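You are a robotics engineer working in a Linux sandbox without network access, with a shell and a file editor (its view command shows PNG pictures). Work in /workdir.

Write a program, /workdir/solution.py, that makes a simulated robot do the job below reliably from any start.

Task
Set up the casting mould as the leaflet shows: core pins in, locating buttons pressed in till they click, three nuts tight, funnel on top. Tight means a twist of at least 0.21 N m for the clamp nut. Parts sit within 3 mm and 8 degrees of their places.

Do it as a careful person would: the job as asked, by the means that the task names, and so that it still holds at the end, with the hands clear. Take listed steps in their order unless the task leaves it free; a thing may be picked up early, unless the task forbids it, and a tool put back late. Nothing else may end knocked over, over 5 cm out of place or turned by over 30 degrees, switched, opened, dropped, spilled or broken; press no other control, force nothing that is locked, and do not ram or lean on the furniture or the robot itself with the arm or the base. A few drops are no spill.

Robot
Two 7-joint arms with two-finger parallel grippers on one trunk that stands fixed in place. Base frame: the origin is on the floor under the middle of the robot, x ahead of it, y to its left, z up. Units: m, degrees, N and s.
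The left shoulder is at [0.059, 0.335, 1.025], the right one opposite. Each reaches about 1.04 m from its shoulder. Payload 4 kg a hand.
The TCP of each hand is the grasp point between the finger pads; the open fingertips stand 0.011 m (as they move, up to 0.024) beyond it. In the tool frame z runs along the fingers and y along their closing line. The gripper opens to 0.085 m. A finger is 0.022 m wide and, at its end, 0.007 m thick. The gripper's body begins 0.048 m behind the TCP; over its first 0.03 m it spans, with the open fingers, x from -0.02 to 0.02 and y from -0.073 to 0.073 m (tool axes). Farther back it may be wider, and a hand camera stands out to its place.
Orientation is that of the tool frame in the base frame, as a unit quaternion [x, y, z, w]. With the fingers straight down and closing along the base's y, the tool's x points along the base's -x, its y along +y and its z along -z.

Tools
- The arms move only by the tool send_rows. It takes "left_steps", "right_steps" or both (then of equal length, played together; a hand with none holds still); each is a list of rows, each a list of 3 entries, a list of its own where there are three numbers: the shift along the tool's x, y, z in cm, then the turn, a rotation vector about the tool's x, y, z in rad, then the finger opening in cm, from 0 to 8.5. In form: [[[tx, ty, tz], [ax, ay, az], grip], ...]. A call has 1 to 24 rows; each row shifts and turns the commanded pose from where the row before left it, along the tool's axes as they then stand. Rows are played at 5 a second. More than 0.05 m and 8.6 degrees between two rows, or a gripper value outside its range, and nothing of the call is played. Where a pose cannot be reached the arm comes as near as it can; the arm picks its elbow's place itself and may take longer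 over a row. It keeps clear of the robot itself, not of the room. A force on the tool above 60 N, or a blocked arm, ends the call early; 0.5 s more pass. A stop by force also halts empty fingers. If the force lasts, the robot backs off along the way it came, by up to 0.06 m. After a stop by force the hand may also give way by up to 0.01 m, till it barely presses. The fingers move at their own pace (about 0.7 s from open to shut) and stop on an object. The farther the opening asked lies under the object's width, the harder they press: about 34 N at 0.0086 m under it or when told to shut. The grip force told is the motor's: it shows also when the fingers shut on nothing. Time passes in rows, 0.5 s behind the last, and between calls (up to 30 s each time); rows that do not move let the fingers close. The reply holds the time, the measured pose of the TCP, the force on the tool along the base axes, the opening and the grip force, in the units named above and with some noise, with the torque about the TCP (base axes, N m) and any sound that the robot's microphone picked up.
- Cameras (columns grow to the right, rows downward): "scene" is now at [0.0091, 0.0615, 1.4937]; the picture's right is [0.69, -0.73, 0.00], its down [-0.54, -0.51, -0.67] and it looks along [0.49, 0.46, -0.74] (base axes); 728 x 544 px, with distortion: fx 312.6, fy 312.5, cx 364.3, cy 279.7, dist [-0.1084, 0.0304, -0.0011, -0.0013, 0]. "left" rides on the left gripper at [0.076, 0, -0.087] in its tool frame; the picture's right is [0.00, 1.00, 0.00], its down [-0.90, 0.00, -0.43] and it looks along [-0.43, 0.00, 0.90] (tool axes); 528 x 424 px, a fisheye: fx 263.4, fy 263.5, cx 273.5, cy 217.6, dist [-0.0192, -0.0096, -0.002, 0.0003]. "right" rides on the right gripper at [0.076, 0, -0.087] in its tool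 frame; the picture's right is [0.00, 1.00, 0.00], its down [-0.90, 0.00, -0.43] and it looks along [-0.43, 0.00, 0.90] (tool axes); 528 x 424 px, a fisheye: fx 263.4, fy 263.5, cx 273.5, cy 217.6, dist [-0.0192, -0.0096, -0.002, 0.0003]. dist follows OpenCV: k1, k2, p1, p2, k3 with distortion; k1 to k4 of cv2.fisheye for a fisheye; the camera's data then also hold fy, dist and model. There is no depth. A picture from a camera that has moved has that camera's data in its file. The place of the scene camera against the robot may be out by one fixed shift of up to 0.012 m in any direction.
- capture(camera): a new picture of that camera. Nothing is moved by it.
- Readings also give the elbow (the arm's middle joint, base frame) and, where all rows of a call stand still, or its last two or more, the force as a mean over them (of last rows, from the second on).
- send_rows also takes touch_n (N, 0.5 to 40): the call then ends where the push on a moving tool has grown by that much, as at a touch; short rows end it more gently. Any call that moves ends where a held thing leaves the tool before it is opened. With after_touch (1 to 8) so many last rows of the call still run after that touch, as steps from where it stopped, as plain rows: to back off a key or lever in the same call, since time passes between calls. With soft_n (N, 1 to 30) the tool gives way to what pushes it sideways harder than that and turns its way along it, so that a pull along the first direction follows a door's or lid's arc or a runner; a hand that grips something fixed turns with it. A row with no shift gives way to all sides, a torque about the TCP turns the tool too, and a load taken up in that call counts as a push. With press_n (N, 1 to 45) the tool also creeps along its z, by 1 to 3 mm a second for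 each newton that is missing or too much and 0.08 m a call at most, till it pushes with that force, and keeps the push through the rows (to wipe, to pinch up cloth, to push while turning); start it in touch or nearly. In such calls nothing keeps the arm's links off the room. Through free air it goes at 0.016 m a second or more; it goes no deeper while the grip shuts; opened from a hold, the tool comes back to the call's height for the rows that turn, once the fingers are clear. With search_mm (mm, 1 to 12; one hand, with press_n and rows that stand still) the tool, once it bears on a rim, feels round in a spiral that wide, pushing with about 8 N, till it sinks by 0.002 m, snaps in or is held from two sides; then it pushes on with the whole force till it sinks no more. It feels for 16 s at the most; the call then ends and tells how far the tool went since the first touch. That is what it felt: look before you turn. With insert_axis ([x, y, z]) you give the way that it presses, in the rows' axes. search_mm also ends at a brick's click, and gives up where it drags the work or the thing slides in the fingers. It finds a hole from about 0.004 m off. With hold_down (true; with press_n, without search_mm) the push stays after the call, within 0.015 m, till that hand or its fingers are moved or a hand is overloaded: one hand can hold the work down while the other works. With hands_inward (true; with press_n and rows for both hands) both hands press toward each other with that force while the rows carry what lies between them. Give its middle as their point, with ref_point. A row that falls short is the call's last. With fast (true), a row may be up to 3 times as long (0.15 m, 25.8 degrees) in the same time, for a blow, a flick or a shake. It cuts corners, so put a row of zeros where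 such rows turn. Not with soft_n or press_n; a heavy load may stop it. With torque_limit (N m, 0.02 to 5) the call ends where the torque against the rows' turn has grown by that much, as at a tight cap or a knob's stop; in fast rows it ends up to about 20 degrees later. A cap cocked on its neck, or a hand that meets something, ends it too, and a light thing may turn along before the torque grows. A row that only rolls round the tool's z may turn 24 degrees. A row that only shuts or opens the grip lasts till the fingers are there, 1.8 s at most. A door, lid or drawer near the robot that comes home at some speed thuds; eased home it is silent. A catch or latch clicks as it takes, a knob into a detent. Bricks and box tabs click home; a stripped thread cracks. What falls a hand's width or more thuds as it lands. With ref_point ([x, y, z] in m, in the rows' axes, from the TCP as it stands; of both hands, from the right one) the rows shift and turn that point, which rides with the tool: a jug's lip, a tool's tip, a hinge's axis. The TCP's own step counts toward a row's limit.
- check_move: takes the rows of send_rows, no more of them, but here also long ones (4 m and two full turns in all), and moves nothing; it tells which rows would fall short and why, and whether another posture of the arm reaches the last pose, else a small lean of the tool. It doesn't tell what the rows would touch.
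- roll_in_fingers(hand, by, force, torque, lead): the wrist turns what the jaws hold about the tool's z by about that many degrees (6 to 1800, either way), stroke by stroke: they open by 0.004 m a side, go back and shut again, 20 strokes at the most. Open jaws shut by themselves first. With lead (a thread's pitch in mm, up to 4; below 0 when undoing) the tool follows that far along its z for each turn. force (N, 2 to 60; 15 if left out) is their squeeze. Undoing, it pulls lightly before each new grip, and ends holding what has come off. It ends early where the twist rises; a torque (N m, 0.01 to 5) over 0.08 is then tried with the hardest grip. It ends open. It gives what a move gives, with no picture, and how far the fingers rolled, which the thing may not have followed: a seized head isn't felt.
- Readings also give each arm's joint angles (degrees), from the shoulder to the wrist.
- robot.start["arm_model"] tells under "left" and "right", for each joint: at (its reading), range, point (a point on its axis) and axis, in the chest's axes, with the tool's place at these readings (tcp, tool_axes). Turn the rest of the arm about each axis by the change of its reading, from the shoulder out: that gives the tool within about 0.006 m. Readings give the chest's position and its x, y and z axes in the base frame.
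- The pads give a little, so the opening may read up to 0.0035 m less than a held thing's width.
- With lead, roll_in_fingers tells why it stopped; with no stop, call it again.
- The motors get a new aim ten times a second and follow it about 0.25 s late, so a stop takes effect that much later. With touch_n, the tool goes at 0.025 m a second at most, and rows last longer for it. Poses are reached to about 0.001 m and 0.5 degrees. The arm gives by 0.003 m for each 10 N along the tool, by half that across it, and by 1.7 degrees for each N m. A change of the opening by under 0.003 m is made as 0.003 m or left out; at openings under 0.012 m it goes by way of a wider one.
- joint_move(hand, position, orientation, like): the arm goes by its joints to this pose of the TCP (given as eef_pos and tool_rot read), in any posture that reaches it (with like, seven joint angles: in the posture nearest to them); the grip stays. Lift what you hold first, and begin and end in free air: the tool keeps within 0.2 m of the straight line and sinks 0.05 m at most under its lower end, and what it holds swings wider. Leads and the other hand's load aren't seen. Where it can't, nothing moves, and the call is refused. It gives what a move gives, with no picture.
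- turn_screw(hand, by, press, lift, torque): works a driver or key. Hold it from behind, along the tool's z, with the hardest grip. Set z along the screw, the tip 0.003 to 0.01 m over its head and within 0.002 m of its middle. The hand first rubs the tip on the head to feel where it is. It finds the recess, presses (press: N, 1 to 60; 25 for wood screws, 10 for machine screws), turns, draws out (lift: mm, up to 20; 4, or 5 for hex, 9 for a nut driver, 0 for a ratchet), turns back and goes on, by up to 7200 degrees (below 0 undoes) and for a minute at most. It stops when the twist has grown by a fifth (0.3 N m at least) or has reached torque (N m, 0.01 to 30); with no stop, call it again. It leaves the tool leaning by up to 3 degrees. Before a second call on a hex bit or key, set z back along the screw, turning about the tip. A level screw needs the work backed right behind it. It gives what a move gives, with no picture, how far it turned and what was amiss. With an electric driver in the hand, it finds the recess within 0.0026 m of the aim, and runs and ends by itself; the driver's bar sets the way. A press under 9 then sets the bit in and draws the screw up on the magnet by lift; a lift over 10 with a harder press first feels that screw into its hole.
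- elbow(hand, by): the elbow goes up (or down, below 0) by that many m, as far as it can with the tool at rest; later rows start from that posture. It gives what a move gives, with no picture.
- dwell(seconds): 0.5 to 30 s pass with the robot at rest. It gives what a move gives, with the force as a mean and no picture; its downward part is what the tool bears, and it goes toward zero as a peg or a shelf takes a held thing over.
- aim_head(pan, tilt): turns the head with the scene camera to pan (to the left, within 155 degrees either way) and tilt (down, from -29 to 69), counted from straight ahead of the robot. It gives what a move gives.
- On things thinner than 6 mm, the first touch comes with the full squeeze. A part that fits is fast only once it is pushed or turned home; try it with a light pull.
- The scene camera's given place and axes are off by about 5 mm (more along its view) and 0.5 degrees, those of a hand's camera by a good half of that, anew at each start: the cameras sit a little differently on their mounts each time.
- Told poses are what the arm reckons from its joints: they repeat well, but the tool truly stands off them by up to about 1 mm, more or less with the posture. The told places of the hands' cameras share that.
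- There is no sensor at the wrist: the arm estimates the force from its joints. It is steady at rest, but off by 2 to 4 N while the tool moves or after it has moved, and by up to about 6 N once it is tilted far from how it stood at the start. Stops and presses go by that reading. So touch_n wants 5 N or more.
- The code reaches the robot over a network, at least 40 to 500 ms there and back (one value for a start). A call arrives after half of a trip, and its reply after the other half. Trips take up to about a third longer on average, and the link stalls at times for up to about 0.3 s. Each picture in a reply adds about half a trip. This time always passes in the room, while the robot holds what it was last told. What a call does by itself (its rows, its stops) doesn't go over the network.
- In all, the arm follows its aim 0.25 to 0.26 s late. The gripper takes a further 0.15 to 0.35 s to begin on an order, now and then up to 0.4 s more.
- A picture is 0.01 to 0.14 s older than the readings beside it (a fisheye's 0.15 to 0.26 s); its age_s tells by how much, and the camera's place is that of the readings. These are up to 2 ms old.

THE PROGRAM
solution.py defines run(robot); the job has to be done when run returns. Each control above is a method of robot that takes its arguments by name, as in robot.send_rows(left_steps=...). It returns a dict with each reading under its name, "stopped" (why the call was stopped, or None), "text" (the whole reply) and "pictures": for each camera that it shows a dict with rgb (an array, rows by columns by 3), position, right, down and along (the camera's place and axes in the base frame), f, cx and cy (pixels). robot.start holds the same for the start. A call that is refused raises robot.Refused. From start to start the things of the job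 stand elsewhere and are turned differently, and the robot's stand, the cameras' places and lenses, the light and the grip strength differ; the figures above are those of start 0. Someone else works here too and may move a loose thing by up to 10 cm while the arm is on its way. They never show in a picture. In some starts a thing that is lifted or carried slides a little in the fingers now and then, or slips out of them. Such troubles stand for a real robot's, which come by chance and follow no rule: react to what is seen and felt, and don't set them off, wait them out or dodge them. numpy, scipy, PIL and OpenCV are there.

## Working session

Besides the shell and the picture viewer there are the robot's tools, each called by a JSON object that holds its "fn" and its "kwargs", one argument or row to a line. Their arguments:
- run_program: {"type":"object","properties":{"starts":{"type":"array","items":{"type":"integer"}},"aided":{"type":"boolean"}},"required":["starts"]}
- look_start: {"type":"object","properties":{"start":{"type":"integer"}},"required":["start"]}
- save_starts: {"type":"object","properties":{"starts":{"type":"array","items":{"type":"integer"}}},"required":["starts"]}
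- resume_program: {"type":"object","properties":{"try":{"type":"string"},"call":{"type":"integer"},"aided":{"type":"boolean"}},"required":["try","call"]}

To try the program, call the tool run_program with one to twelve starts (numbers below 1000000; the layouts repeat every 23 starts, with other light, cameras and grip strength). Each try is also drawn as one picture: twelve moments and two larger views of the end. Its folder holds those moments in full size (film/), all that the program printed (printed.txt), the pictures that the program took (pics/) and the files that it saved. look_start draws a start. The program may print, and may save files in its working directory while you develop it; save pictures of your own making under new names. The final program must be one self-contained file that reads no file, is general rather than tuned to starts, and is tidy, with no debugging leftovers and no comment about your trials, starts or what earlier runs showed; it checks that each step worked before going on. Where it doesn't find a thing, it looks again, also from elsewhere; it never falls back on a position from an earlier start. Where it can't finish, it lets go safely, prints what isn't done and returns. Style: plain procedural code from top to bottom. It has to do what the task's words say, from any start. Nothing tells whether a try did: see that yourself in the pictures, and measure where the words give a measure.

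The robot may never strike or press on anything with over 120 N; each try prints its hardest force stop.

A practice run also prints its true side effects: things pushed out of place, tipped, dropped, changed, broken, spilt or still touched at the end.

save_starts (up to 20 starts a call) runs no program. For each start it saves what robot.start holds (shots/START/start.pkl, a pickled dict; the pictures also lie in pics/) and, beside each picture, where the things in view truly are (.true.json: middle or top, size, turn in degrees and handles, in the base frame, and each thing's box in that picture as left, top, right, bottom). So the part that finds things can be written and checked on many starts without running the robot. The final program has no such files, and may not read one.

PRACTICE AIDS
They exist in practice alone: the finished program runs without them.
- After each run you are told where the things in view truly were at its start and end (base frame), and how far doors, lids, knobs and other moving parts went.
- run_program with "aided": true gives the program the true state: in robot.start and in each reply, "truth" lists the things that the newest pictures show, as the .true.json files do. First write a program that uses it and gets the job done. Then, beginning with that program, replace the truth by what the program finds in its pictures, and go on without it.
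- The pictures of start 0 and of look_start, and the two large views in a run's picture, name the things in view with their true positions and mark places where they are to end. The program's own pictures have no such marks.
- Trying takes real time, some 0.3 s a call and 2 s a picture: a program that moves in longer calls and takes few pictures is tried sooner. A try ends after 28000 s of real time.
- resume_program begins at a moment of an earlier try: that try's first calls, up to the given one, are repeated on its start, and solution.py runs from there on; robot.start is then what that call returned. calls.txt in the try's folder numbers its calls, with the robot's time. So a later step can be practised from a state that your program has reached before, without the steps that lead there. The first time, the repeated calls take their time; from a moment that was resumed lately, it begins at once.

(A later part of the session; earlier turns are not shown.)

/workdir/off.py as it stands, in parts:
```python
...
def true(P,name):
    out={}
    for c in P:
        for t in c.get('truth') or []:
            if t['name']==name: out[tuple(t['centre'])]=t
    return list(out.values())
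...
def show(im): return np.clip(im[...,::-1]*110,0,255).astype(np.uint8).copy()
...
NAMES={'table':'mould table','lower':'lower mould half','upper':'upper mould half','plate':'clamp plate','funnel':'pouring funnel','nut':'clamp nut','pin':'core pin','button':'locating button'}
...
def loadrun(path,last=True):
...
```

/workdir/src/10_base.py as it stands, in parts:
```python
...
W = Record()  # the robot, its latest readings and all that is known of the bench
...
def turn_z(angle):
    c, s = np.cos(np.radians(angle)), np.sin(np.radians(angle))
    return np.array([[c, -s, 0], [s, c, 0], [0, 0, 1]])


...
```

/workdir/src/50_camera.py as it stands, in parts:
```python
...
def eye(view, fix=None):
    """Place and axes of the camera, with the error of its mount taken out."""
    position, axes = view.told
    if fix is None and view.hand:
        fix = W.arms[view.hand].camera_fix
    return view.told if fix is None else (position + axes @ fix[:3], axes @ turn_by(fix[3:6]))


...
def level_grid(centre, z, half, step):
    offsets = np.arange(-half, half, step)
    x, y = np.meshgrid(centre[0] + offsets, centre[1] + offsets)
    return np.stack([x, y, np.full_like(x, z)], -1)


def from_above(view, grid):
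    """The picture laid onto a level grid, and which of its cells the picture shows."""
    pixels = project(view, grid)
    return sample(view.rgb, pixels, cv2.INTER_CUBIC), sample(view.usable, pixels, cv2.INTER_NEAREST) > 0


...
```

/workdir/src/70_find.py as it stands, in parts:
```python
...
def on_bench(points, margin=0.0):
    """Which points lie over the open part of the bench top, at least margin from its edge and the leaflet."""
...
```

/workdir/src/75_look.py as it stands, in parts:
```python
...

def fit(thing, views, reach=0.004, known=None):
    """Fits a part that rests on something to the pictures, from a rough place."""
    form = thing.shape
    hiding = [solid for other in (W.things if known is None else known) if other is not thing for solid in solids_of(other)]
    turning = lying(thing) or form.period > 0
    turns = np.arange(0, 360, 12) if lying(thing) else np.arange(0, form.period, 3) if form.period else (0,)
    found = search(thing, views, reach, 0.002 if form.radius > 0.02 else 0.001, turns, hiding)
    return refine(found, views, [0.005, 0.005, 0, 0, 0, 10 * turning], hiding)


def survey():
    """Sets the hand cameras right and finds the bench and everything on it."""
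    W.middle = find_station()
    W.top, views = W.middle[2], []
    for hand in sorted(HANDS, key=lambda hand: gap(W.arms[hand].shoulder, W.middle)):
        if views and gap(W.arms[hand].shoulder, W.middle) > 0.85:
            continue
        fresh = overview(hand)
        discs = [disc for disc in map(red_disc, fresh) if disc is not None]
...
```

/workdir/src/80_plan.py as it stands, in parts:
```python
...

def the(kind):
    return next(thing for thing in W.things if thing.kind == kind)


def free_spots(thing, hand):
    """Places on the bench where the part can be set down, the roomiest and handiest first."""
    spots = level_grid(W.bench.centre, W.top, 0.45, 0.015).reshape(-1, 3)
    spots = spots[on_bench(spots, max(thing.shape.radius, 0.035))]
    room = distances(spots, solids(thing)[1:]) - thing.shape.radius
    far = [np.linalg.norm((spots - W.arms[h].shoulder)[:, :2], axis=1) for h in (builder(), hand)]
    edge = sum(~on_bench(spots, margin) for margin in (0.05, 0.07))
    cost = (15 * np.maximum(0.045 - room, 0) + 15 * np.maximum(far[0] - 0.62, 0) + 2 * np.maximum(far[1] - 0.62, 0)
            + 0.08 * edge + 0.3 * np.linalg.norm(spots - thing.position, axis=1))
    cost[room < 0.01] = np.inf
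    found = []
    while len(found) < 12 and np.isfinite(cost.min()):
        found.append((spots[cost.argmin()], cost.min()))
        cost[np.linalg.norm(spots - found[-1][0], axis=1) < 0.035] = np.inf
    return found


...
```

```bash
cd /workdir && cat devtail.py off.py t_o.py t_plan.py; cat rs.sh; ls runs
```

```text
import pickle,time,os
PICS=[]; TAG=['']; CALLS=[0]
_call=call
def call(control,**a):
    CALLS[0]+=1
    return _call(control,**a)
def capture(hand):
    call("dwell", seconds=0.5); CALLS[0]+=1
    o=W.robot.capture(camera=hand); c=dict(o['pictures'][hand])
    a=W.arms[hand]
    c.update(hand=hand,tag=TAG[0],truth=o.get('truth'),tool=measured(hand),width=width(hand),q=W.now[hand+'_joint angles'],pose=where(hand),time=W.now['time'],fix=a.camera_fix,top=getattr(W,'top',None),
       held=a.held and (a.held.thing.kind,a.held.position,a.held.axes),things=[(t.kind,t.position,t.axes,t.seated) for t in W.things])
    PICS.append(c)
    return make_view(o["pictures"][hand], hand, measured(hand), width(hand))
def dump():
    pickle.dump(PICS,open('pics.pkl','wb'))
def save(name):
    call("dwell", seconds=0.5)
    d={k:v for k,v in vars(W).items() if k not in('robot','now')}; d['now']={k:v for k,v in W.now.items() if k!='pictures'}
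    pickle.dump(d,open('state_%s.pkl'%name,'wb')); print('[saved %s at t=%.2f]'%(name,W.now['time']))
def restore(robot,path):
    vars(W).update(pickle.load(open(path,'rb'))); W.robot=robot; W.now.update(robot.start)
    for t in W.things: t.shape=SHAPES[t.kind]
def begin(robot):
    W.robot,W.now,W.bench,W.things,W.hands=robot,dict(robot.start),None,[],[]
    W.arms={h:read_arm(h) for h in HANDS}
    for h in HANDS: W.arms[h].command=measured(h)
NAMES={'table':'mould table','lower':'lower mould half','upper':'upper mould half','plate':'clamp plate','funnel':'pouring funnel','nut':'clamp nut','pin':'core pin','button':'locating button'}
def truths(kind):
    out={}
    for c in [W.robot.start]+PICS:
        for t in c.get('truth') or []:
            if t['name']==NAMES[kind]: out[tuple(t['centre'])]=t
    return list(out.values())
def tpart(kind,t):
    c=np.array(t['centre'])
    if t['tilt']>45:
        ax=turn_z(t["yaw"]+180)@turn_y(90); return part(kind,np.r_[c[:2],W.top+0.0065]-ax[:,2]*SHAPES[kind].height/2,ax)
    return part(kind,np.r_[c[:2],W.top+t['foot_top_z'][0]-0.87],turn_z(t['yaw']+90))
def tnow(kind):
    return [(t['centre'],t['yaw'],t['tilt']) for t in (W.now.get('truth') or [])+(PICS[-1].get('truth') or [] if PICS else []) if t['name']==NAMES[kind]]
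def st(hand,msg=''):
    p=where(hand); print(msg,p*[1000,1000,1000,1,1],'w%.1f'%(width(hand)*1000),'F',np.array(W.now[hand+'_contact_force']),'T',np.round(W.now[hand+'_torque'],2).tolist(),W.now.get('stopped') or '')
np.set_printoptions(suppress=True,linewidth=200,precision=1)
def see(h,m):
    a=W.arms[h]; look_in_hand(h); st(h,m); print('   ',a.held.position*1000,(a.held.axes[:,2]*57.3),'%.2f'%bearing(a.held.axes[:,0]),'%.2f'%a.held.thing.score)
def extra():
    return [l for l in W.now['text'].split('\n') if not l.startswith(('left_','right_','time','chest','head','left joints','right joints','stopped in'))]
def refit_mould(view):
    T=the('table'); top=[t for t in W.things if t.seated and t.shape.period][-1]
    hide=[s for t in W.things if t is not top and t is not T for s in solids_of(t)]+solids_of(T)[1:]
    f=refine(top,[view],[0.002,0.002,0,0,0,1],hide); d=f.position-top.position; turn=f.axes@top.axes.T
    print('   mould',d*1000,'%.2f %.2f'%(bearing(turn[:,0]),f.score))
    c=top.position.copy()
    for t in W.things:
        if t is T or t.seated: t.position=c+d+turn@(t.position-c); t.axes=turn@t.axes
def retruth(B):
    T=[t for t in PICS[-1]['truth'] if t['name']==NAMES[B.kind]]; t=min(T,key=lambda t:gap(t['centre'],middle(B)))
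    print('   truth',t['centre'],t['yaw'],t['tilt'],'thought',middle(B)*1000,round(bearing(-B.axes[:,2]))); update(B,tpart(B.kind,t))
import pickle,glob,time,sys
exec(''.join(open(f).read() for f in sorted(glob.glob('/workdir/src/*.py'))))
def setup(start):
    d=pickle.load(open(f'/workdir/shots/{start%23}/start.pkl','rb'))
    W.__dict__.clear(); W.robot=Record(start=d); W.now=dict(d); W.arms={h:read_arm(h) for h in HANDS}
def true(P,name):
    out={}
    for c in P:
        for t in c.get('truth') or []:
            if t['name']==name: out[tuple(t['centre'])]=t
    return list(out.values())
def mv(c): return balance(make_view(c,c['hand'],c['tool'],c['width']))
def grid(ims,cols):
    ims=list(ims)
    while len(ims)%cols: ims.append(ims[0]*0)
    return np.vstack([np.hstack(ims[i:i+cols]) for i in range(0,len(ims),cols)])
def show(im): return np.clip(im[...,::-1]*110,0,255).astype(np.uint8).copy()
np.set_printoptions(suppress=True,linewidth=200,precision=2)
NAMES={'table':'mould table','lower':'lower mould half','upper':'upper mould half','plate':'clamp plate','funnel':'pouring funnel','nut':'clamp nut','pin':'core pin','button':'locating button'}
def tpart(kind,t,top=0.87):
    c=np.array(t['centre'])
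    if t['tilt']>45:
        ax=turn_z(t["yaw"]+180)@turn_y(90); return part(kind,np.r_[c[:2],top+0.0065]-ax[:,2]*SHAPES[kind].height/2,ax)
    return part(kind,np.r_[c[:2],top+t['foot_top_z'][0]-0.87],turn_z(t['yaw']+90))
def draw(thing,view,size=300,solids=(),half=None):
    e=outline(thing,view,solids); c=project(view,middle(thing)); 
    if not len(e.pixels): return np.zeros((size,size,3),np.uint8)
    half=half or np.abs(e.pixels-c).max()*1.15+5; k=size/2/half
    M=np.array([[k,0,size/2-k*c[0]],[0,k,size/2-k*c[1]]])
    im=cv2.warpAffine(show(view.rgb),M,(size,size),flags=cv2.INTER_CUBIC)
    for p in e.pixels@M[:,:2].T+M[:,2]:
        if 0<=p[0]<size-1 and 0<=p[1]<size-1: im[int(round(p[1])),int(round(p[0]))]=(0,255,0)
    cv2.putText(im,'%.2f'%thing.score,(3,14),0,0.5,(0,255,255))
    return im
def loadrun(path,last=True):
    s=int(path.rstrip('/').split('start')[-1]); setup(s)
    P=pickle.load(open(path+'/pics.pkl','rb')); W.top=P[-1]['top']; W.bench=None; W.things=[]
    W.middle=np.array(true(P,'lower mould half')[0]['centre'])
    f=glob.glob(path+'/state_a.pkl')
    if f:
        d=pickle.load(open(f[0],'rb')); W.bench=d['bench']; W.things=d['things']; W.hands=d['hands']
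        for t in W.things: t.shape=SHAPES[t.kind]
    for c in P:
        if c['fix'] is not None: W.arms[c['hand']].camera_fix=c['fix']
    if glob.glob(path+'/cal.pkl'):
        W.top,f=pickle.load(open(path+'/cal.pkl','rb'))
        for h in f: W.arms[h].camera_fix=f[h]
    V=[mv(c) for c in P]
    for v,c in zip(V,P): v.tag=c['tag']; v.c=c
    return P,V
from off import *
for s in map(int,sys.argv[1:]):
    P,V=loadrun(f'runs/018_start{s}'); sc=[v for v in V if v.tag=='scan']
    rack=W.things[0]; rack.position[2]=W.top; W.things=[fit(rack,sc,0.006,[])]; print('==',s,'rack %.2f'%W.things[0].score)
    for kind in ('lower','upper','plate','table','funnel','nut','pin','button'):
        t0=time.time(); f=spot_parts(kind,sc,W.bench.centre,0.45,W.things); T=true(P,NAMES[kind]); W.things+=f[:STEPS.get(kind,1)]
        print('  ',kind,' '.join('%.2f/%.2f(%d%s)'%(t.score,t.likeness,1000*min(gap(middle(t),x['centre']) for x in T),'L'*int(lying(t))+'P'*int(propped(t))+'H'*int(t.position[2]>W.top+0.004 and not lying(t))) for t in f),'%.1fs'%(time.time()-t0),end='\n' if kind in('funnel','pin','button') else '')
from off import *
import json
def world(s):
    setup(s); T={}
    for f in glob.glob(f'/workdir/shots/{s}/pics/*.true.json'):
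        for t in json.load(open(f))['things']: T[(t['name'],tuple(t['centre']))]=t
    W.things=[]; W.top=0.87
    for k,n in NAMES.items():
        for t in T.values():
            if t['name']==n:
                p=tpart(k,t)
                if k=='plate': p.position+=0.0185*heading(t['yaw']-90)
                W.things.append(p)
                if k=='table': yaw=t['yaw']; o=p.position.copy()
    R=turn_z(yaw); W.middle=o
    W.bench=Record(centre=o+R@[-0.14,0.065,0],yaw=yaw,half=np.array([0.3,0.29]),leaflet=(-0.28,0.14,0.105))
    W.things.append(part('rack',o+R@[-0.01,-0.143,0],R))
    W.hands=[h for h in HANDS if gap(W.arms[h].shoulder,the('lower').position)<0.85]
    return R,o
if __name__=='__main__':
  for s in map(int,sys.argv[1:]):
    R,o=world(s); print('==',s,W.hands,end=' ')
    t0=time.time()
    for kind in ('lower','pin','button','upper','plate','nut','funnel'):
        for i,t in enumerate([t for t in W.things if t.kind==kind]):
            seat=seat_of(kind,i); print('|',kind[:3],end=' ')
            for n in range(4):
                try: p=plan(t,seat)
                except Trouble as e: print('FAIL',((t.position-o)@R*1000)[:2],end=' '); break
                print('%s%s%d(%.1f)'%(p.grip.hand[0].upper(),p.goal[:2],p.grip.pose[4],p.cost),end=' ')
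                pose={'seat':upright_pose,'stand':upright_pose,'lay':lying_pose}[p.goal](p.grip.held,p.place,p.yaw)
                t.position=pose[:3]+tool_axes(pose)@p.grip.held.position; t.axes=tool_axes(pose)@p.grip.held.axes
                if p.goal=='seat': break
            t.position,t.axes,t.seated=seat.position,seat.axes,True
    print('%.0fs'%(time.time()-t0))
#!/bin/bash
# prints call number for saved states of a run
grep -o "saved .* at t=[0-9.]*" runs/$1/printed.txt | while read a n b t; do t=${t#t=}; echo -n "$n: "; awk -v t=$t '$4=="dwell" && ($2-t)^2<0.006{print $1}' runs/$1/calls.txt; done
002_start1
004_start7
005_start0
006_start0
007_start0
008_start5
009_start22
010_start1
010_start22
010_start4
011_start22
011_start4
012_start22
013_start22
014_start22
015_start22
016_start22
017_start22
018_start0
018_start1
018_start11
018_start14
018_start15
018_start5
018_start8
018_start9
019_start22
020_start22
021_start22
022_start22
023_start22
024_start22
025_start22
```

```bash
cd /workdir && for f in e10 e12 e13 e14 e15; do echo "#### $f"; cat $f.py; done; ls runs/022_start22 runs/022_start22/film
```

```text
#### e10
def run(robot):
    restore(robot,'/workdir/runs/019_start22/state_e0.pkl')
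    try:
        h='left'; a=W.arms[h]; pose=W.pose
        for k in range(6):
            s=follow(h,[shifted(np.r_[a.command[0],pose[3:]],-0.0015*UP)],pace=0.0005); print((where(h)-pose)[2]*1000,W.now[h+'_contact_force'],W.now[h+'_grip_force'],s,extra())
        set_opening(h,0.024); a.held=None
        follow(h,[shifted(pose,0.02*UP)]); capture(h); print(tnow('button')[:1])
        set_opening(h,0); st(h)
        top=pose.copy(); top[2]=0.912+tip_reach(0)
        follow(h,[shifted(top,0.004*UP)]); st(h)
        for f in (10,15,20,25,30,35):
            r=call('send_rows',left_steps=[[[0,0,0],[0,0,0],0]]*6,press_n=f); print(f,(where(h)-top)[2]*1000,W.now[h+'_contact_force'],extra())
        a.command=measured(h)
        follow(h,[shifted(top,0.02*UP)]); capture(h); print(tnow('button')[:1])
        print(W.now['text']); print(W.now.keys())
    finally: dump()
#### e12
def run(robot):
    restore(robot,'/workdir/runs/021_start22/state_j.pkl')
    try:
        h='left'; a=W.arms[h]; pose=W.pose
        for k in range(3):
            s=follow(h,[shifted(np.r_[a.command[0],pose[3:]],-0.001*UP)],pace=0.0005); print((where(h)-pose)[2]*1000,W.now[h+'_contact_force'],s,extra())
        for k in range(8):
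            r=call('roll_in_fingers',hand=h,by=360,force=15,torque=0.25,lead=1.25)
            print(k,(where(h)-pose)*[1000,1000,1000,1,1],W.now[h+'_contact_force'],W.now['time'],extra()); capture(h); print(tnow('nut')[:1])
            if 'twist' in r['text']: break
        print(r['text'])
    finally: dump()
#### e13
def run(robot):
    restore(robot,'/workdir/runs/021_start22/state_j.pkl')
    try:
        h='left'; a=W.arms[h]; pose=W.pose; a.command=measured(h)
        print(W.now["left joints allow a turn about the tool's z of"])
        set_opening(h,0); st(h); print(W.now['left_grip_force'])
        for k in range(14):
            r=call('send_rows',left_steps=[[[0,0,0],[0,0,np.radians(2 if k<6 else 5)],0]]+[[[0,0,0],[0,0,0],0]]*3)
            capture(h); print(k,'%.1f'%where(h)[3],W.now[h+'_torque'],tnow('nut')[0][1],tnow('table')[0],W.now['left_grip_force'],extra())
        set_opening(h,0.04); st(h)
        for tq in (0.3,0.4,0.6):
            r=call('roll_in_fingers',hand=h,by=90,force=30,torque=tq,lead=1.25)
            print(tq,(where(h)-pose)*[1000,1000,1000,1,1],W.now['time'],extra()); capture(h); print(tnow('nut')[:1],tnow('table')[0])
    finally: dump()
#### e14
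def run(robot):
    restore(robot,'/workdir/runs/021_start22/state_j.pkl')
    try:
        h='left'; a=W.arms[h]; a.command=measured(h); N=a.held.thing; a.held=None; a.opening=0.042
        update(N,seat_of('nut',0)); N.seated=True
        print(where(h)); p=where(h); p[4]=0; follow(h,[shifted(p,0.04*UP)])
        N=the('funnel'); TAG[0]='funnel'
        v=look_at(h,N); update(N,fit(N,[v],0.005)); print(N.position*1000,N.score)
        seat=seat_of('funnel',0); p=plan(N,seat); print(p.goal,p.grip.pose[3:],p.yaw)
        pick(N,p.grip); see(h,'funnel')
        pose=unwound(h,upright_pose(a.held,seat.position,p.yaw)); rise=0.011
        travel(h,shifted(pose,(rise+0.03)*UP),solids(N)); see(h,'above')
        pose=unwound(h,upright_pose(a.held,seat.position,p.yaw))
        settle(h,shifted(pose,(rise+0.002)*UP)); st(h,'settled'); capture(h); print(tnow('funnel'))
        W.pose=pose; save('k')
        s=follow(h,[shifted(pose,-0.006*UP)],pace=0.002,touch_n=8); print((where(h)-pose)*[1000,1000,1000,1,1],W.now[h+'_contact_force'],s,extra())
        capture(h); print(tnow('funnel'))
        set_opening(h,p.grip.opening); a.held=None
        follow(h,[shifted(where(h),0.05*UP)]); capture(h); print(PICS[-1]['truth'])
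        look_at(h,seat_of('plate'))
    finally: dump()
#### e15
def run(robot):
    restore(robot,'/workdir/runs/012_start22/state_a.pkl')
    W.arms['right'].camera_fix=np.zeros(6)
    try:
        h='left'
        for kind,n in (('pin',3),('funnel',1),('nut',2)):
            for t in [t for t in W.things if t.kind==kind][:n]:
                V=[]; TAG[0]=kind
                for k in range(2):
                    try: V.append(look(h,middle(t),np.array([0.0,0,0.04+2*t.shape.radius*(kind=='funnel')]),solids(t),V,(30,20))); PICS[-1]['target']=middle(t)
                    except Trouble as e: print(kind,e)
    finally: dump()
runs/022_start22:
calls.txt
film
film.png
pics
pics.pkl
printed.txt
solution.py

runs/022_start22/film:
00_310s.png
01_328s.png
02_345s.png
03_385s.png
04_406s.png
05_428s.png
06_463s.png
07_497s.png
08_530s.png
09_598s.png
10_631s.png
11_656s.png
```

View /workdir/start0/pics/000_scene.png

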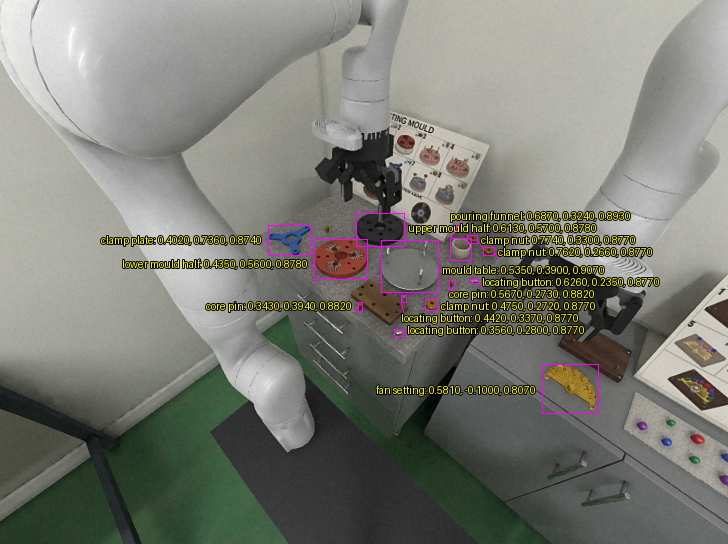

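```bash
cd /workdir && for f in e5 e6 e7 e8 e9 e11; do echo "#### $f"; cat $f.py; done; cat t_l.py
```

```text
#### e5
def run(robot):
    begin(robot)
    try:
        for h in HANDS: swing_to(h,rest_pose(h))
        TAG[0]='over'
        try: survey()
        except Trouble as e: print('survey',e); return
        b=W.bench; print('bench',b.half*1000,np.array(b.leaflet)*1000,round(W.top,4),[round(1000*min([gap(t.position,x['centre']) for x in truths(t.kind)]+[9])) for t in W.things[1:]])
        for t in truths('button'):
            ax=turn_z(t['yaw'])@turn_y(t['tilt']); W.things.append(part('button',np.array(t['centre'])-0.01*ax[:,2],ax))
        jobs=[(min(W.hands,key=lambda h:gap(W.arms[h].shoulder,t.position)),t) for t in W.things]
        seen={}
        for h in W.hands[::-1]:
            for hh,t in jobs:
                seen[t.kind]=seen.get(t.kind,0)+(hh==h)
                if hh!=h or (t.kind in('nut','pin') and seen[t.kind]>1): continue
                V=[]; TAG[0]=t.kind
                for k in range({'button':3,'table':3,'pin':2}.get(t.kind,1)):
                    try: V.append(look_at(h,t,V)); PICS[-1]['target']=middle(t)
                    except Trouble as e: print(t.kind,e)
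    finally: dump()
#### e6
def run(robot):
    begin(robot)
    try:
        for h in HANDS: swing_to(h,rest_pose(h))
        TAG[0]='over'; survey(); print('top',W.top); W.top=0.87
        W.things=[W.things[0]]; W.things[0].position[2]=0.87
        for k in NAMES:
            for t in truths(k):
                p=tpart(k,t)
                if k=='plate': p.position+=0.0185*heading(t['yaw']-90)
                W.things.append(p)
        T=the('table'); R=turn_z(yaw_of(T)-90); o=T.position
        W.bench=Record(centre=o+R@[-0.14,0.065,0],yaw=yaw_of(T)-90,half=np.array([0.3,0.29]),leaflet=(-0.28,0.14,0.105))
        save('a')
        L=the('lower'); p=plan(L,seat_of('lower')); h=p.grip.hand
        TAG[0]='table'; V=[]
        for k in range(2): V.append(look_at(h,T,V))
        update(T,fit(T,V,0.004)); print('table',T.position*1000,yaw_of(T),T.score)
        TAG[0]='lower'; v=look_at(h,L); update(L,fit(L,[v],0.05)); print('lower',L.position*1000,yaw_of(L),L.score)
        p=plan(L,seat_of('lower')); print(p.grip.pose,p.grip.width,p.grip.turn,p.grip.side)
        pick(L,p.grip); st(h,'picked'); print(L.position*1000,yaw_of(L),L.score)
        a=W.arms[h]; print(a.held.position*1000,a.held.axes.round(3).tolist())
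        look_in_hand(h); print(a.held.position*1000,a.held.axes.round(3).tolist(),L.score)
        seat=seat_of('lower'); pose=unwound(h,upright_pose(a.held,seat.position,p.yaw,yaw_of(seat)))
        rise=STUD_TOP-TABLE_TOP
        travel(h,shifted(pose,(rise+0.006)*UP),solids(L)); st(h,'above')
        look_in_hand(h); print(a.held.position*1000,a.held.axes.round(3).tolist(),L.score)
        pose=unwound(h,upright_pose(a.held,seat.position,p.yaw,yaw_of(seat)))
        settle(h,shifted(pose,(rise+0.002)*UP)); st(h,'settled'); print(pose*[1000,1000,1000,1,1])
        save('b')
        for dz in (-0.004,-0.01,-0.025,-0.045,-0.064):
            s=follow(h,[shifted(pose,(rise+dz)*UP)],pace=0.004,touch_n=8); st(h,dz)
            if s: break
        print(W.now['text'])
        set_opening(h,p.grip.opening); a.held=None; st(h,'open')
        follow(h,[shifted(where(h),0.07*UP)]); capture(h); print(tnow('lower'),tnow('table'))
        update(L,seat); L.seated=True
        save('c')
    finally: dump()
#### e7
def pick2(thing, grip):
    hand, arm = grip.hand, W.arms[grip.hand]
    arm.opening = grip.opening
    travel(hand, shifted(grip.pose, HOVER * UP))
    view = balance(capture(hand))
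    pose = unwound(hand, grip_pose(thing, grip)[0])
    if follow(hand, [pose], touch_n=7): st(hand,'touch')
    settle(hand, pose)
    set_opening(hand, 0); st(hand,'shut')
    arm.held = in_hand(thing, *measured(hand))
    follow(hand, [shifted(pose, 0.02 * UP)], pace=0.01)
def run(robot):
    restore(robot,'/workdir/runs/016_start22/state_d.pkl')
    try:
        h='left'; a=W.arms[h]
        for i,B in enumerate([t for t in W.things if t.kind=='button']):
          for n in range(4):
            TAG[0]='button'; v=look_at(h,B); retruth(B); B.position+=[-0.0007,0.0003,0]
            seat=seat_of('button',i)
            p=plan(B,seat)
            if p.goal=='stand':
                p=plan_to_bench(B,[g for g in grips(B) if g.stands_up and g.lean==(30,20,45)[i]],upright_pose) or p; p.goal='stand'
            print(i,p.goal,p.grip.lean,p.grip.turn,p.place*1000,p.yaw)
            TAG[0]='hover'; pick2(B,p.grip); TAG[0]='held'; capture(h)
            if p.goal!='seat':
                pose=unwound(h,(upright_pose if p.goal=='stand' else lying_pose)(a.held,p.place,p.yaw))
                travel(h,shifted(pose,0.02*UP),solids(B)); capture(h); follow_hand(h); print([t for t in tnow('button') if gap(t[0],B.position)<0.03][:1],middle(B)*1000)
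                follow(h,[shifted(pose,0.0004*UP)],pace=0.004); st(h,'down'); follow_hand(h)
                set_opening(h,p.grip.opening); a.held=None
                follow(h,[shifted(pose,0.035*UP)],pace=0.01)
                continue
            pose=unwound(h,upright_pose(a.held,seat.position,p.yaw))
            travel(h,shifted(pose,0.016*UP),solids(B))
            v=look_in_hand(h); print('   ',a.held.position*1000,(a.held.axes[:,2]*57.3),B.score); refit_mould(v)
            pose=unwound(h,upright_pose(a.held,seat_of('button',i).position,p.yaw))
            settle(h,shifted(pose,0.0105*UP)); print((where(h)-pose)*[1000,1000,1000,1,1])
            s=follow(h,[shifted(pose,-0.002*UP)],pace=0.002,touch_n=8); print((where(h)-pose)*[1000,1000,1000,1,1],W.now[h+'_contact_force'],bool(s),extra())
            W.p,W.pose=p,pose; save('e%d'%i)
            set_opening(h,p.grip.opening); a.held=None
            follow(h,[shifted(pose,0.03*UP)]); capture(h); print(tnow('button')[:3])
            update(B,seat_of('button',i)); B.seated=True
            break
        save('f')
    finally: dump()
#### e8
_scan=scan
def scan():
    TAG[0]='scan'; return _scan()
def run(robot):
    begin(robot)
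    try:
        for h in HANDS: swing_to(h,rest_pose(h))
        TAG[0]='over'
        try: survey()
        except Trouble as e: print('survey',e); return
        b=W.bench; print('bench',b.half*1000,np.array(b.leaflet)*1000,round(W.top,4),[round(1000*min([gap(t.position,x['centre']) for x in truths(t.kind)]+[9])) for t in W.things[1:]],sum(c['tag']=='scan' for c in PICS),W.now['time'])
        B=[tpart('button',t) for t in truths('button')]; W.things+=B
        for t in sorted(B,key=lambda t:nearest_hand(t.position)!=W.hands[0]):
            h=nearest_hand(t.position); V=[]
            for k in range(5):
                TAG[0]='button' if k<2 else 'near'
                try:
                    V.append(look_at(h,t,V) if k<2 else look(h,middle(t)+0.004*UP,np.array([0.083,0,-0.012]),solids(t),V[2:],(30,20,40))); PICS[-1]['target']=middle(t)
                except Trouble as e: print(k,e)
        save('a')
    finally: dump()
#### e9
def pick2(thing, grip):
    hand, arm = grip.hand, W.arms[grip.hand]
    arm.opening = grip.opening
    travel(hand, shifted(grip.pose, HOVER * UP))
    view = balance(capture(hand))
    pose = unwound(hand, grip_pose(thing, grip)[0])
    if follow(hand, [pose], touch_n=7): st(hand,'touch')
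    settle(hand, pose)
    set_opening(hand, 0); st(hand,'shut')
    arm.held = in_hand(thing, *measured(hand))
    follow(hand, [shifted(pose, 0.02 * UP)], pace=0.01)
def near_truth(B):
    T=[t for t in PICS[-1]['truth'] if t['name']==NAMES[B.kind]]; return min(T,key=lambda t:gap(t['centre'],middle(B)))
def run(robot):
    restore(robot,'/workdir/runs/016_start22/state_d.pkl')
    try:
        h='left'; a=W.arms[h]
        for i,B in enumerate([t for t in W.things if t.kind=='button']):
          for n in range(3):
            TAG[0]='button'; v=look_at(h,B); t=near_truth(B); print('  truth',t['centre'],t['tilt'],'thought',middle(B)*1000,round(bearing(-B.axes[:,2])))
            if t['tilt']<45: update(B,tpart('button',t))
            elif not lying(B): print('fell'); break
            else: B.position+=np.r_[t['centre'][:2],W.top+0.0065]-middle(B)
            B.position+=[-0.0007,0.0003,0]
            seat=seat_of('button',i)
            p=plan(B,seat)
            if p.goal=='stand':
                p=plan_to_bench(B,[g for g in grips(B) if g.stands_up and g.lean==(20,15,25)[i]],upright_pose) or p; p.goal='stand'
            print(i,p.goal,p.grip.lean,p.grip.turn,p.place*1000,p.yaw)
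            TAG[0]='hover'; pick2(B,p.grip); TAG[0]='held'; capture(h)
            if p.goal!='seat':
                pose=unwound(h,(upright_pose if p.goal=='stand' else lying_pose)(a.held,p.place,p.yaw))
                travel(h,shifted(pose,0.02*UP),solids(B)); capture(h); follow_hand(h); t=near_truth(B); print('  ',t['centre'],t['tilt'],middle(B)*1000)
                follow(h,[shifted(pose,0.0002*UP)],pace=0.004); st(h,'down'); follow_hand(h)
                set_opening(h,p.grip.opening); a.held=None
                follow(h,[shifted(pose,-0.03*tool_axes(pose)[:,2]+0.005*UP)],pace=0.01)
                continue
            pose=unwound(h,upright_pose(a.held,seat.position,p.yaw))
            travel(h,shifted(pose,0.016*UP),solids(B))
            v=look_in_hand(h); print('   ',a.held.position*1000,(a.held.axes[:,2]*57.3),B.score); refit_mould(v)
            pose=unwound(h,upright_pose(a.held,seat_of('button',i).position,p.yaw))
            settle(h,shifted(pose,0.0105*UP)); print((where(h)-pose)*[1000,1000,1000,1,1])
            s=follow(h,[shifted(pose,-0.002*UP)],pace=0.002,touch_n=8); print((where(h)-pose)*[1000,1000,1000,1,1],W.now[h+'_contact_force'],bool(s),extra())
            W.p,W.pose=p,pose; save('e%d'%i)
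            set_opening(h,p.grip.opening); a.held=None
            follow(h,[shifted(pose,0.03*UP)]); capture(h); t=near_truth(B); print(t)
            update(B,seat_of('button',i)); B.seated=True
            break
        save('f')
    finally: dump()
#### e11
def ring(h,kind,tag):
    a=W.arms[h]; L=the(kind); TAG[0]=kind
    v=look_at(h,L); update(L,fit(L,[v],0.02)); print(kind,L.position*1000,yaw_of(L),L.score)
    p=plan(L,seat_of(kind)); print(p.goal,p.grip.pose,p.grip.width,p.grip.turn,p.grip.side)
    pick(L,p.grip); st(h,'picked')
    see(h,'in hand')
    seat=seat_of(kind); pose=unwound(h,upright_pose(a.held,seat.position,p.yaw,yaw_of(seat)))
    rise=W.top+STUD_TOP-seat.position[2]
    travel(h,shifted(pose,(rise+0.006)*UP),solids(L)); see(h,'above')
    pose=unwound(h,upright_pose(a.held,seat.position,p.yaw,yaw_of(seat)))
    settle(h,shifted(pose,(rise+0.002)*UP)); st(h,'settled')
    s=follow(h,[shifted(pose,-0.003*UP)],pace=0.003,touch_n=15); print((where(h)-pose)*[1000,1000,1000,1,1],W.now[h+'_contact_force'],s,extra())
    set_opening(h,p.grip.opening); a.held=None; st(h,'open')
    follow(h,[shifted(where(h),0.05*UP)]); capture(h); print(tnow(kind))
    update(L,seat); L.seated=True
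    save(tag)
def run(robot):
    restore(robot,'/workdir/runs/019_start22/state_e0.pkl')
    try:
        h='left'; a=W.arms[h]; pose=W.pose
        s=follow(h,[shifted(pose,-0.012*UP)],pace=0.002); print((where(h)-pose)[2]*1000,W.now[h+'_contact_force'],s,extra())
        follow(h,[shifted(where(h),0.012*UP)]); st(h)
        B=a.held.thing; set_opening(h,0.024); a.held=None; update(B,seat_of('button',0)); B.seated=True
        follow(h,[shifted(pose,0.03*UP)]); st(h)
        P=the('plate'); P.position-=0.005*heading(-87-90)
        ring(h,'upper','g'); ring(h,'plate','h')
        N=[t for t in W.things if t.kind=='nut'][0]; TAG[0]='nut'
        v=look_at(h,N); update(N,fit(N,[v],0.005)); print(N.position*1000,N.score)
        seat=seat_of('nut',0); p=plan(N,seat); print(p.goal,p.grip.pose,p.yaw)
        pick(N,p.grip); see(h,'nut')
        pose=unwound(h,upright_pose(a.held,seat.position,p.yaw)); rise=W.top+STUD_TOP-seat.position[2]
        travel(h,shifted(pose,(rise+0.008)*UP),solids(N)); see(h,'above')
        pose=unwound(h,upright_pose(a.held,seat.position,p.yaw))
        settle(h,shifted(pose,(rise+0.002)*UP)); st(h,'settled')
        W.pose=pose; save('i')
        s=follow(h,[pose],pace=0.002,touch_n=6); print((where(h)-pose)*[1000,1000,1000,1,1],W.now[h+'_contact_force'],s,extra())
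        capture(h); print(tnow('nut')); print(W.now["left joints allow a turn about the tool's z of"])
        save('j')
    finally: dump()
from off import *
for s in map(int,sys.argv[1:]):
    P,V=loadrun(f'runs/018_start{s}'); W.bench=None
    for h in HANDS: W.arms[h].camera_fix=np.zeros(6)
    o=[v for v in V if v.tag=='over']
    discs=[d for d in map(red_disc,o) if d is not None]; W.middle=np.median(discs,axis=0); W.top=W.middle[2]; print(s,'discs',[round(float(d[2]),3) for d in discs])
    a=[v for v in V if v.tag in('over','scan')]
    for vs,step,reach in ((o,0.0015,0.018),(a,0.0014,0.008),(a,0.0011,0.003)):
        t=time.time(); r=calibrate(vs,step,reach); print('  ',r[0],'%.2f'%(r[1]*1000),W.arms['left'].camera_fix*1000,W.arms['right'].camera_fix*1000,'%.4f'%W.top,'%.1fs'%(time.time()-t))
    pickle.dump((W.top,{h:W.arms[h].camera_fix for h in HANDS}),open(f'runs/018_start{s}/cal.pkl','wb'))
```

```bash
cd /workdir && python3 - <<'E'
import re
s=open('src/75_look.py').read()
i=s.index('def fit(thing, views, reach=0.004'); j=s.index('def survey():')
open('src/75_look.py','w').write(s[:i]+s[j:])
s=open('src/80_plan.py').read()
i=s.index('def the(kind):'); j=s.index('def free_spots')
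open('src/80_plan.py','w').write(s[:i]+s[j:])
E
(timeout 550 python3 t_o.py 0 1 5 8 > /tmp/o1.txt 2>&1 &  timeout 550 python3 t_o.py 9 11 14 15 > /tmp/o2.txt 2>&1; wait); cat /tmp/o1.txt /tmp/o2.txt
```

```text
== 0 rack 0.78
   lower 0.82/0.91(0) 1.6s   upper 0.93/1.04(0) 1.5s   plate 0.92/1.02(13) 1.3s   table 0.73/0.82(0) 2.8s   funnel 0.88/0.98(1) 0.7s
   nut 0.76/0.88(0) 0.75/0.87(1) 0.74/0.86(0) 2.2s   pin 0.87/0.98(0) 0.86/0.98(1) 0.80/0.91(0) 3.8s
   button 0.52/0.71(1LP) 0.52/0.59(51) 0.47/0.58(1L) 0.44/0.55(0L) 0.27/0.37(39) 0.26/0.33(180L) 0.24/0.31(152L) 0.22/0.29(48L) 0.20/0.25(543L) 10.9s
== 1 rack 0.69
   lower 0.81/0.91(0) 1.5s   upper 0.90/1.01(0) 1.6s   plate 0.93/1.03(13) 1.2s   table 0.71/0.80(0) 4.5s   funnel 0.78/0.89(0) 0.8s
   nut 0.74/0.85(0) 0.67/0.79(1) 0.67/0.79(1) 2.3s   pin 0.85/0.96(1) 0.84/0.96(0) 0.82/0.94(1) 4.0s
   button 0.48/0.64(3) 0.51/0.62(1) 0.41/0.57(2) 0.50/0.54(94LP) 0.34/0.43(115L) 0.28/0.34(299L) 0.27/0.31(166H) 0.21/0.28(284L) 16.5s
== 5 rack 0.77
   lower 0.79/0.88(0) 2.4s   upper 0.94/1.04(0) 1.9s   plate 0.86/0.94(13) 1.7s   table 0.69/0.78(0) 6.7s   funnel 0.72/0.81(0) 1.1s
   nut 0.86/0.97(0) 0.78/0.88(0) 0.75/0.86(0) 0.41/0.47(264) 2.6s   pin 0.87/0.99(0) 0.87/0.98(0) 0.85/0.97(0) 6.6s
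   button 0.46/0.60(0L) 0.44/0.58(1L) 0.39/0.50(2) 0.39/0.45(136LP) 0.30/0.36(347L) 0.24/0.30(236) 0.24/0.30(146L) 0.22/0.29(44L) 0.21/0.28(267) 13.7s
== 8 rack 0.79
   lower 0.77/0.87(0) 1.3s   upper 0.93/1.01(1) 1.1s   plate 0.93/1.03(13) 0.9s   table 0.65/0.74(0) 5.8s   funnel 0.81/0.92(0) 0.6s
   nut 0.77/0.88(0) 0.75/0.87(0) 0.49/0.54(103) 1.8s   pin 0.87/0.98(0) 0.77/0.89(0) 3.5s
   button 0.49/0.63(0L) 0.46/0.61(8H) 0.46/0.59(1) 0.31/0.41(233L) 0.30/0.38(455L) 0.20/0.31(428L) 8.8s
== 9 rack 0.78
   lower 0.80/0.89(0) 2.2s   upper 0.92/1.03(0) 2.4s   plate 0.91/1.01(13) 1.9s   table 0.72/0.81(0) 7.8s   funnel 0.79/0.89(0) 1.0s
   nut 0.73/0.85(0) 0.72/0.82(0) 0.67/0.78(1) 0.44/0.49(372) 3.3s   pin 0.86/0.97(0) 0.84/0.96(1) 0.80/0.91(1) 3.9s
   button 0.47/0.60(1L) 0.38/0.49(0L) 0.28/0.35(55L) 0.26/0.34(3) 0.26/0.32(74) 0.26/0.31(108L) 0.20/0.26(128L) 0.18/0.24(184L) 0.15/0.23(72L) 9.8s
== 11 rack 0.78
   lower 0.81/0.90(0) 1.8s   upper 0.91/1.02(0) 2.4s   plate 0.91/1.00(15) 1.4s   table 0.71/0.79(0) 8.3s   funnel 0.66/0.77(2) 2.7s
   nut 0.75/0.86(1) 0.72/0.83(1) 0.49/0.59(1) 2.9s   pin 0.86/0.97(1) 0.86/0.97(0) 0.85/0.96(1) 4.1s
   button 0.49/0.57(2) 0.36/0.45(1) 0.39/0.44(354LP) 0.28/0.34(66) 0.26/0.31(31L) 0.23/0.31(2L) 0.22/0.26(172) 0.20/0.25(47LP) 13.4s
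== 14 rack 0.78
   lower 0.77/0.86(0) 1.9s   upper 0.93/1.03(0) 1.9s   plate 0.84/0.92(13) 1.7s   table 0.72/0.80(0) 7.6s   funnel 0.70/0.80(0) 0.9s
   nut 0.75/0.86(0) 0.74/0.84(1) 0.73/0.84(1) 2.3s   pin 0.87/0.98(1) 0.86/0.97(1) 0.86/0.97(0) 4.0s
   button 0.52/0.69(0LP) 0.47/0.59(1) 0.43/0.50(3L) 0.27/0.34(223) 0.24/0.30(137L) 0.18/0.26(88) 0.16/0.24(205L) 13.6s
== 15 rack 0.75
   lower 0.79/0.88(0) 1.6s   upper 0.91/1.01(0) 2.0s   plate 0.91/1.01(13) 1.3s   table 0.69/0.78(0) 5.8s   funnel 0.63/0.73(0) 0.9s
   nut 0.74/0.85(0) 0.71/0.83(0) 0.59/0.70(0) 2.2s   pin 0.87/0.98(0) 0.86/0.98(0) 0.84/0.95(1) 3.2s
   button 0.76/0.97(1H) 0.47/0.57(1L) 0.43/0.56(2) 0.29/0.35(322L) 0.21/0.28(186) 0.20/0.26(76L) 0.19/0.25(332LP) 0.18/0.25(60) 14.2s
```

```bash
cd /workdir && cat > t_q.py <<'E'
from off import *
s=int(sys.argv[1]); P,V=loadrun(f'runs/018_start{s}'); sc=[v for v in V if v.tag=='scan']
b=W.bench; print(b.centre,b.yaw,b.half,b.leaflet)
for k in NAMES:
    for t in true(P,NAMES[k]): 
        c=np.array(t['centre']); print(k,c,((c-b.centre)@turn_z(b.yaw)*1000)[:2],t['tilt'],on_bench(c))
g=level_grid([0,0],0,0.4,0.001)@turn_z(b.yaw).T+b.centre; g[...,2]=W.top+0.005
tot=0;cnt=0
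for v in sc:
    c,sh=from_above(v,g); w=sh*(0.3/np.linalg.norm(g-eye(v)[0],axis=2))**10; tot=tot+c*w[...,None]; cnt=cnt+w
im=show(tot/(cnt[...,None]+1e-9)); im[~on_bench(g)]//=2
cv2.imwrite('v/q.png',im[::-1])
E
python3 t_q.py 8
```

```text
[0.55 0.13 0.87] 44.35045232000925 [0.3  0.61] (np.float64(-0.43690888208929857), np.float64(-0.016908882089298582), np.float64(0.4793144209298495))
table [ 0.6  -0.17  0.91] [-172.84 -248.41] 0 True
lower [0.67 0.05 0.88] [  29.58 -138.62] 0 True
upper [ 0.8  -0.07  0.88] [  42.19 -315.98] 0 True
plate [0.77 0.18 0.87] [ 190.51 -112.76] 0 True
funnel [ 0.66 -0.3   0.89] [-227.83 -387.63] 0 True
nut [ 0.41 -0.12  0.88] [-268.78  -81.9 ] 0 True
nut [ 0.74 -0.19  0.88] [ -93.05 -362.77] 0 True
nut [ 0.75 -0.35  0.88] [-192.76 -487.65] 0 True
pin [ 0.47 -0.02  0.88] [-163.74  -53.13] 0 True
pin [0.5  0.03 0.88] [-104.55  -34.07] 0 True
pin [ 0.7  -0.26  0.88] [-164.2  -386.91] 0 True
button [0.75 0.2  0.88] [187.44 -91.58] 90 True
button [ 0.47 -0.14  0.88] [-248.39 -134.  ] 90 True
button [ 0.4  -0.07  0.88] [-245.25  -36.37] 90 True
```

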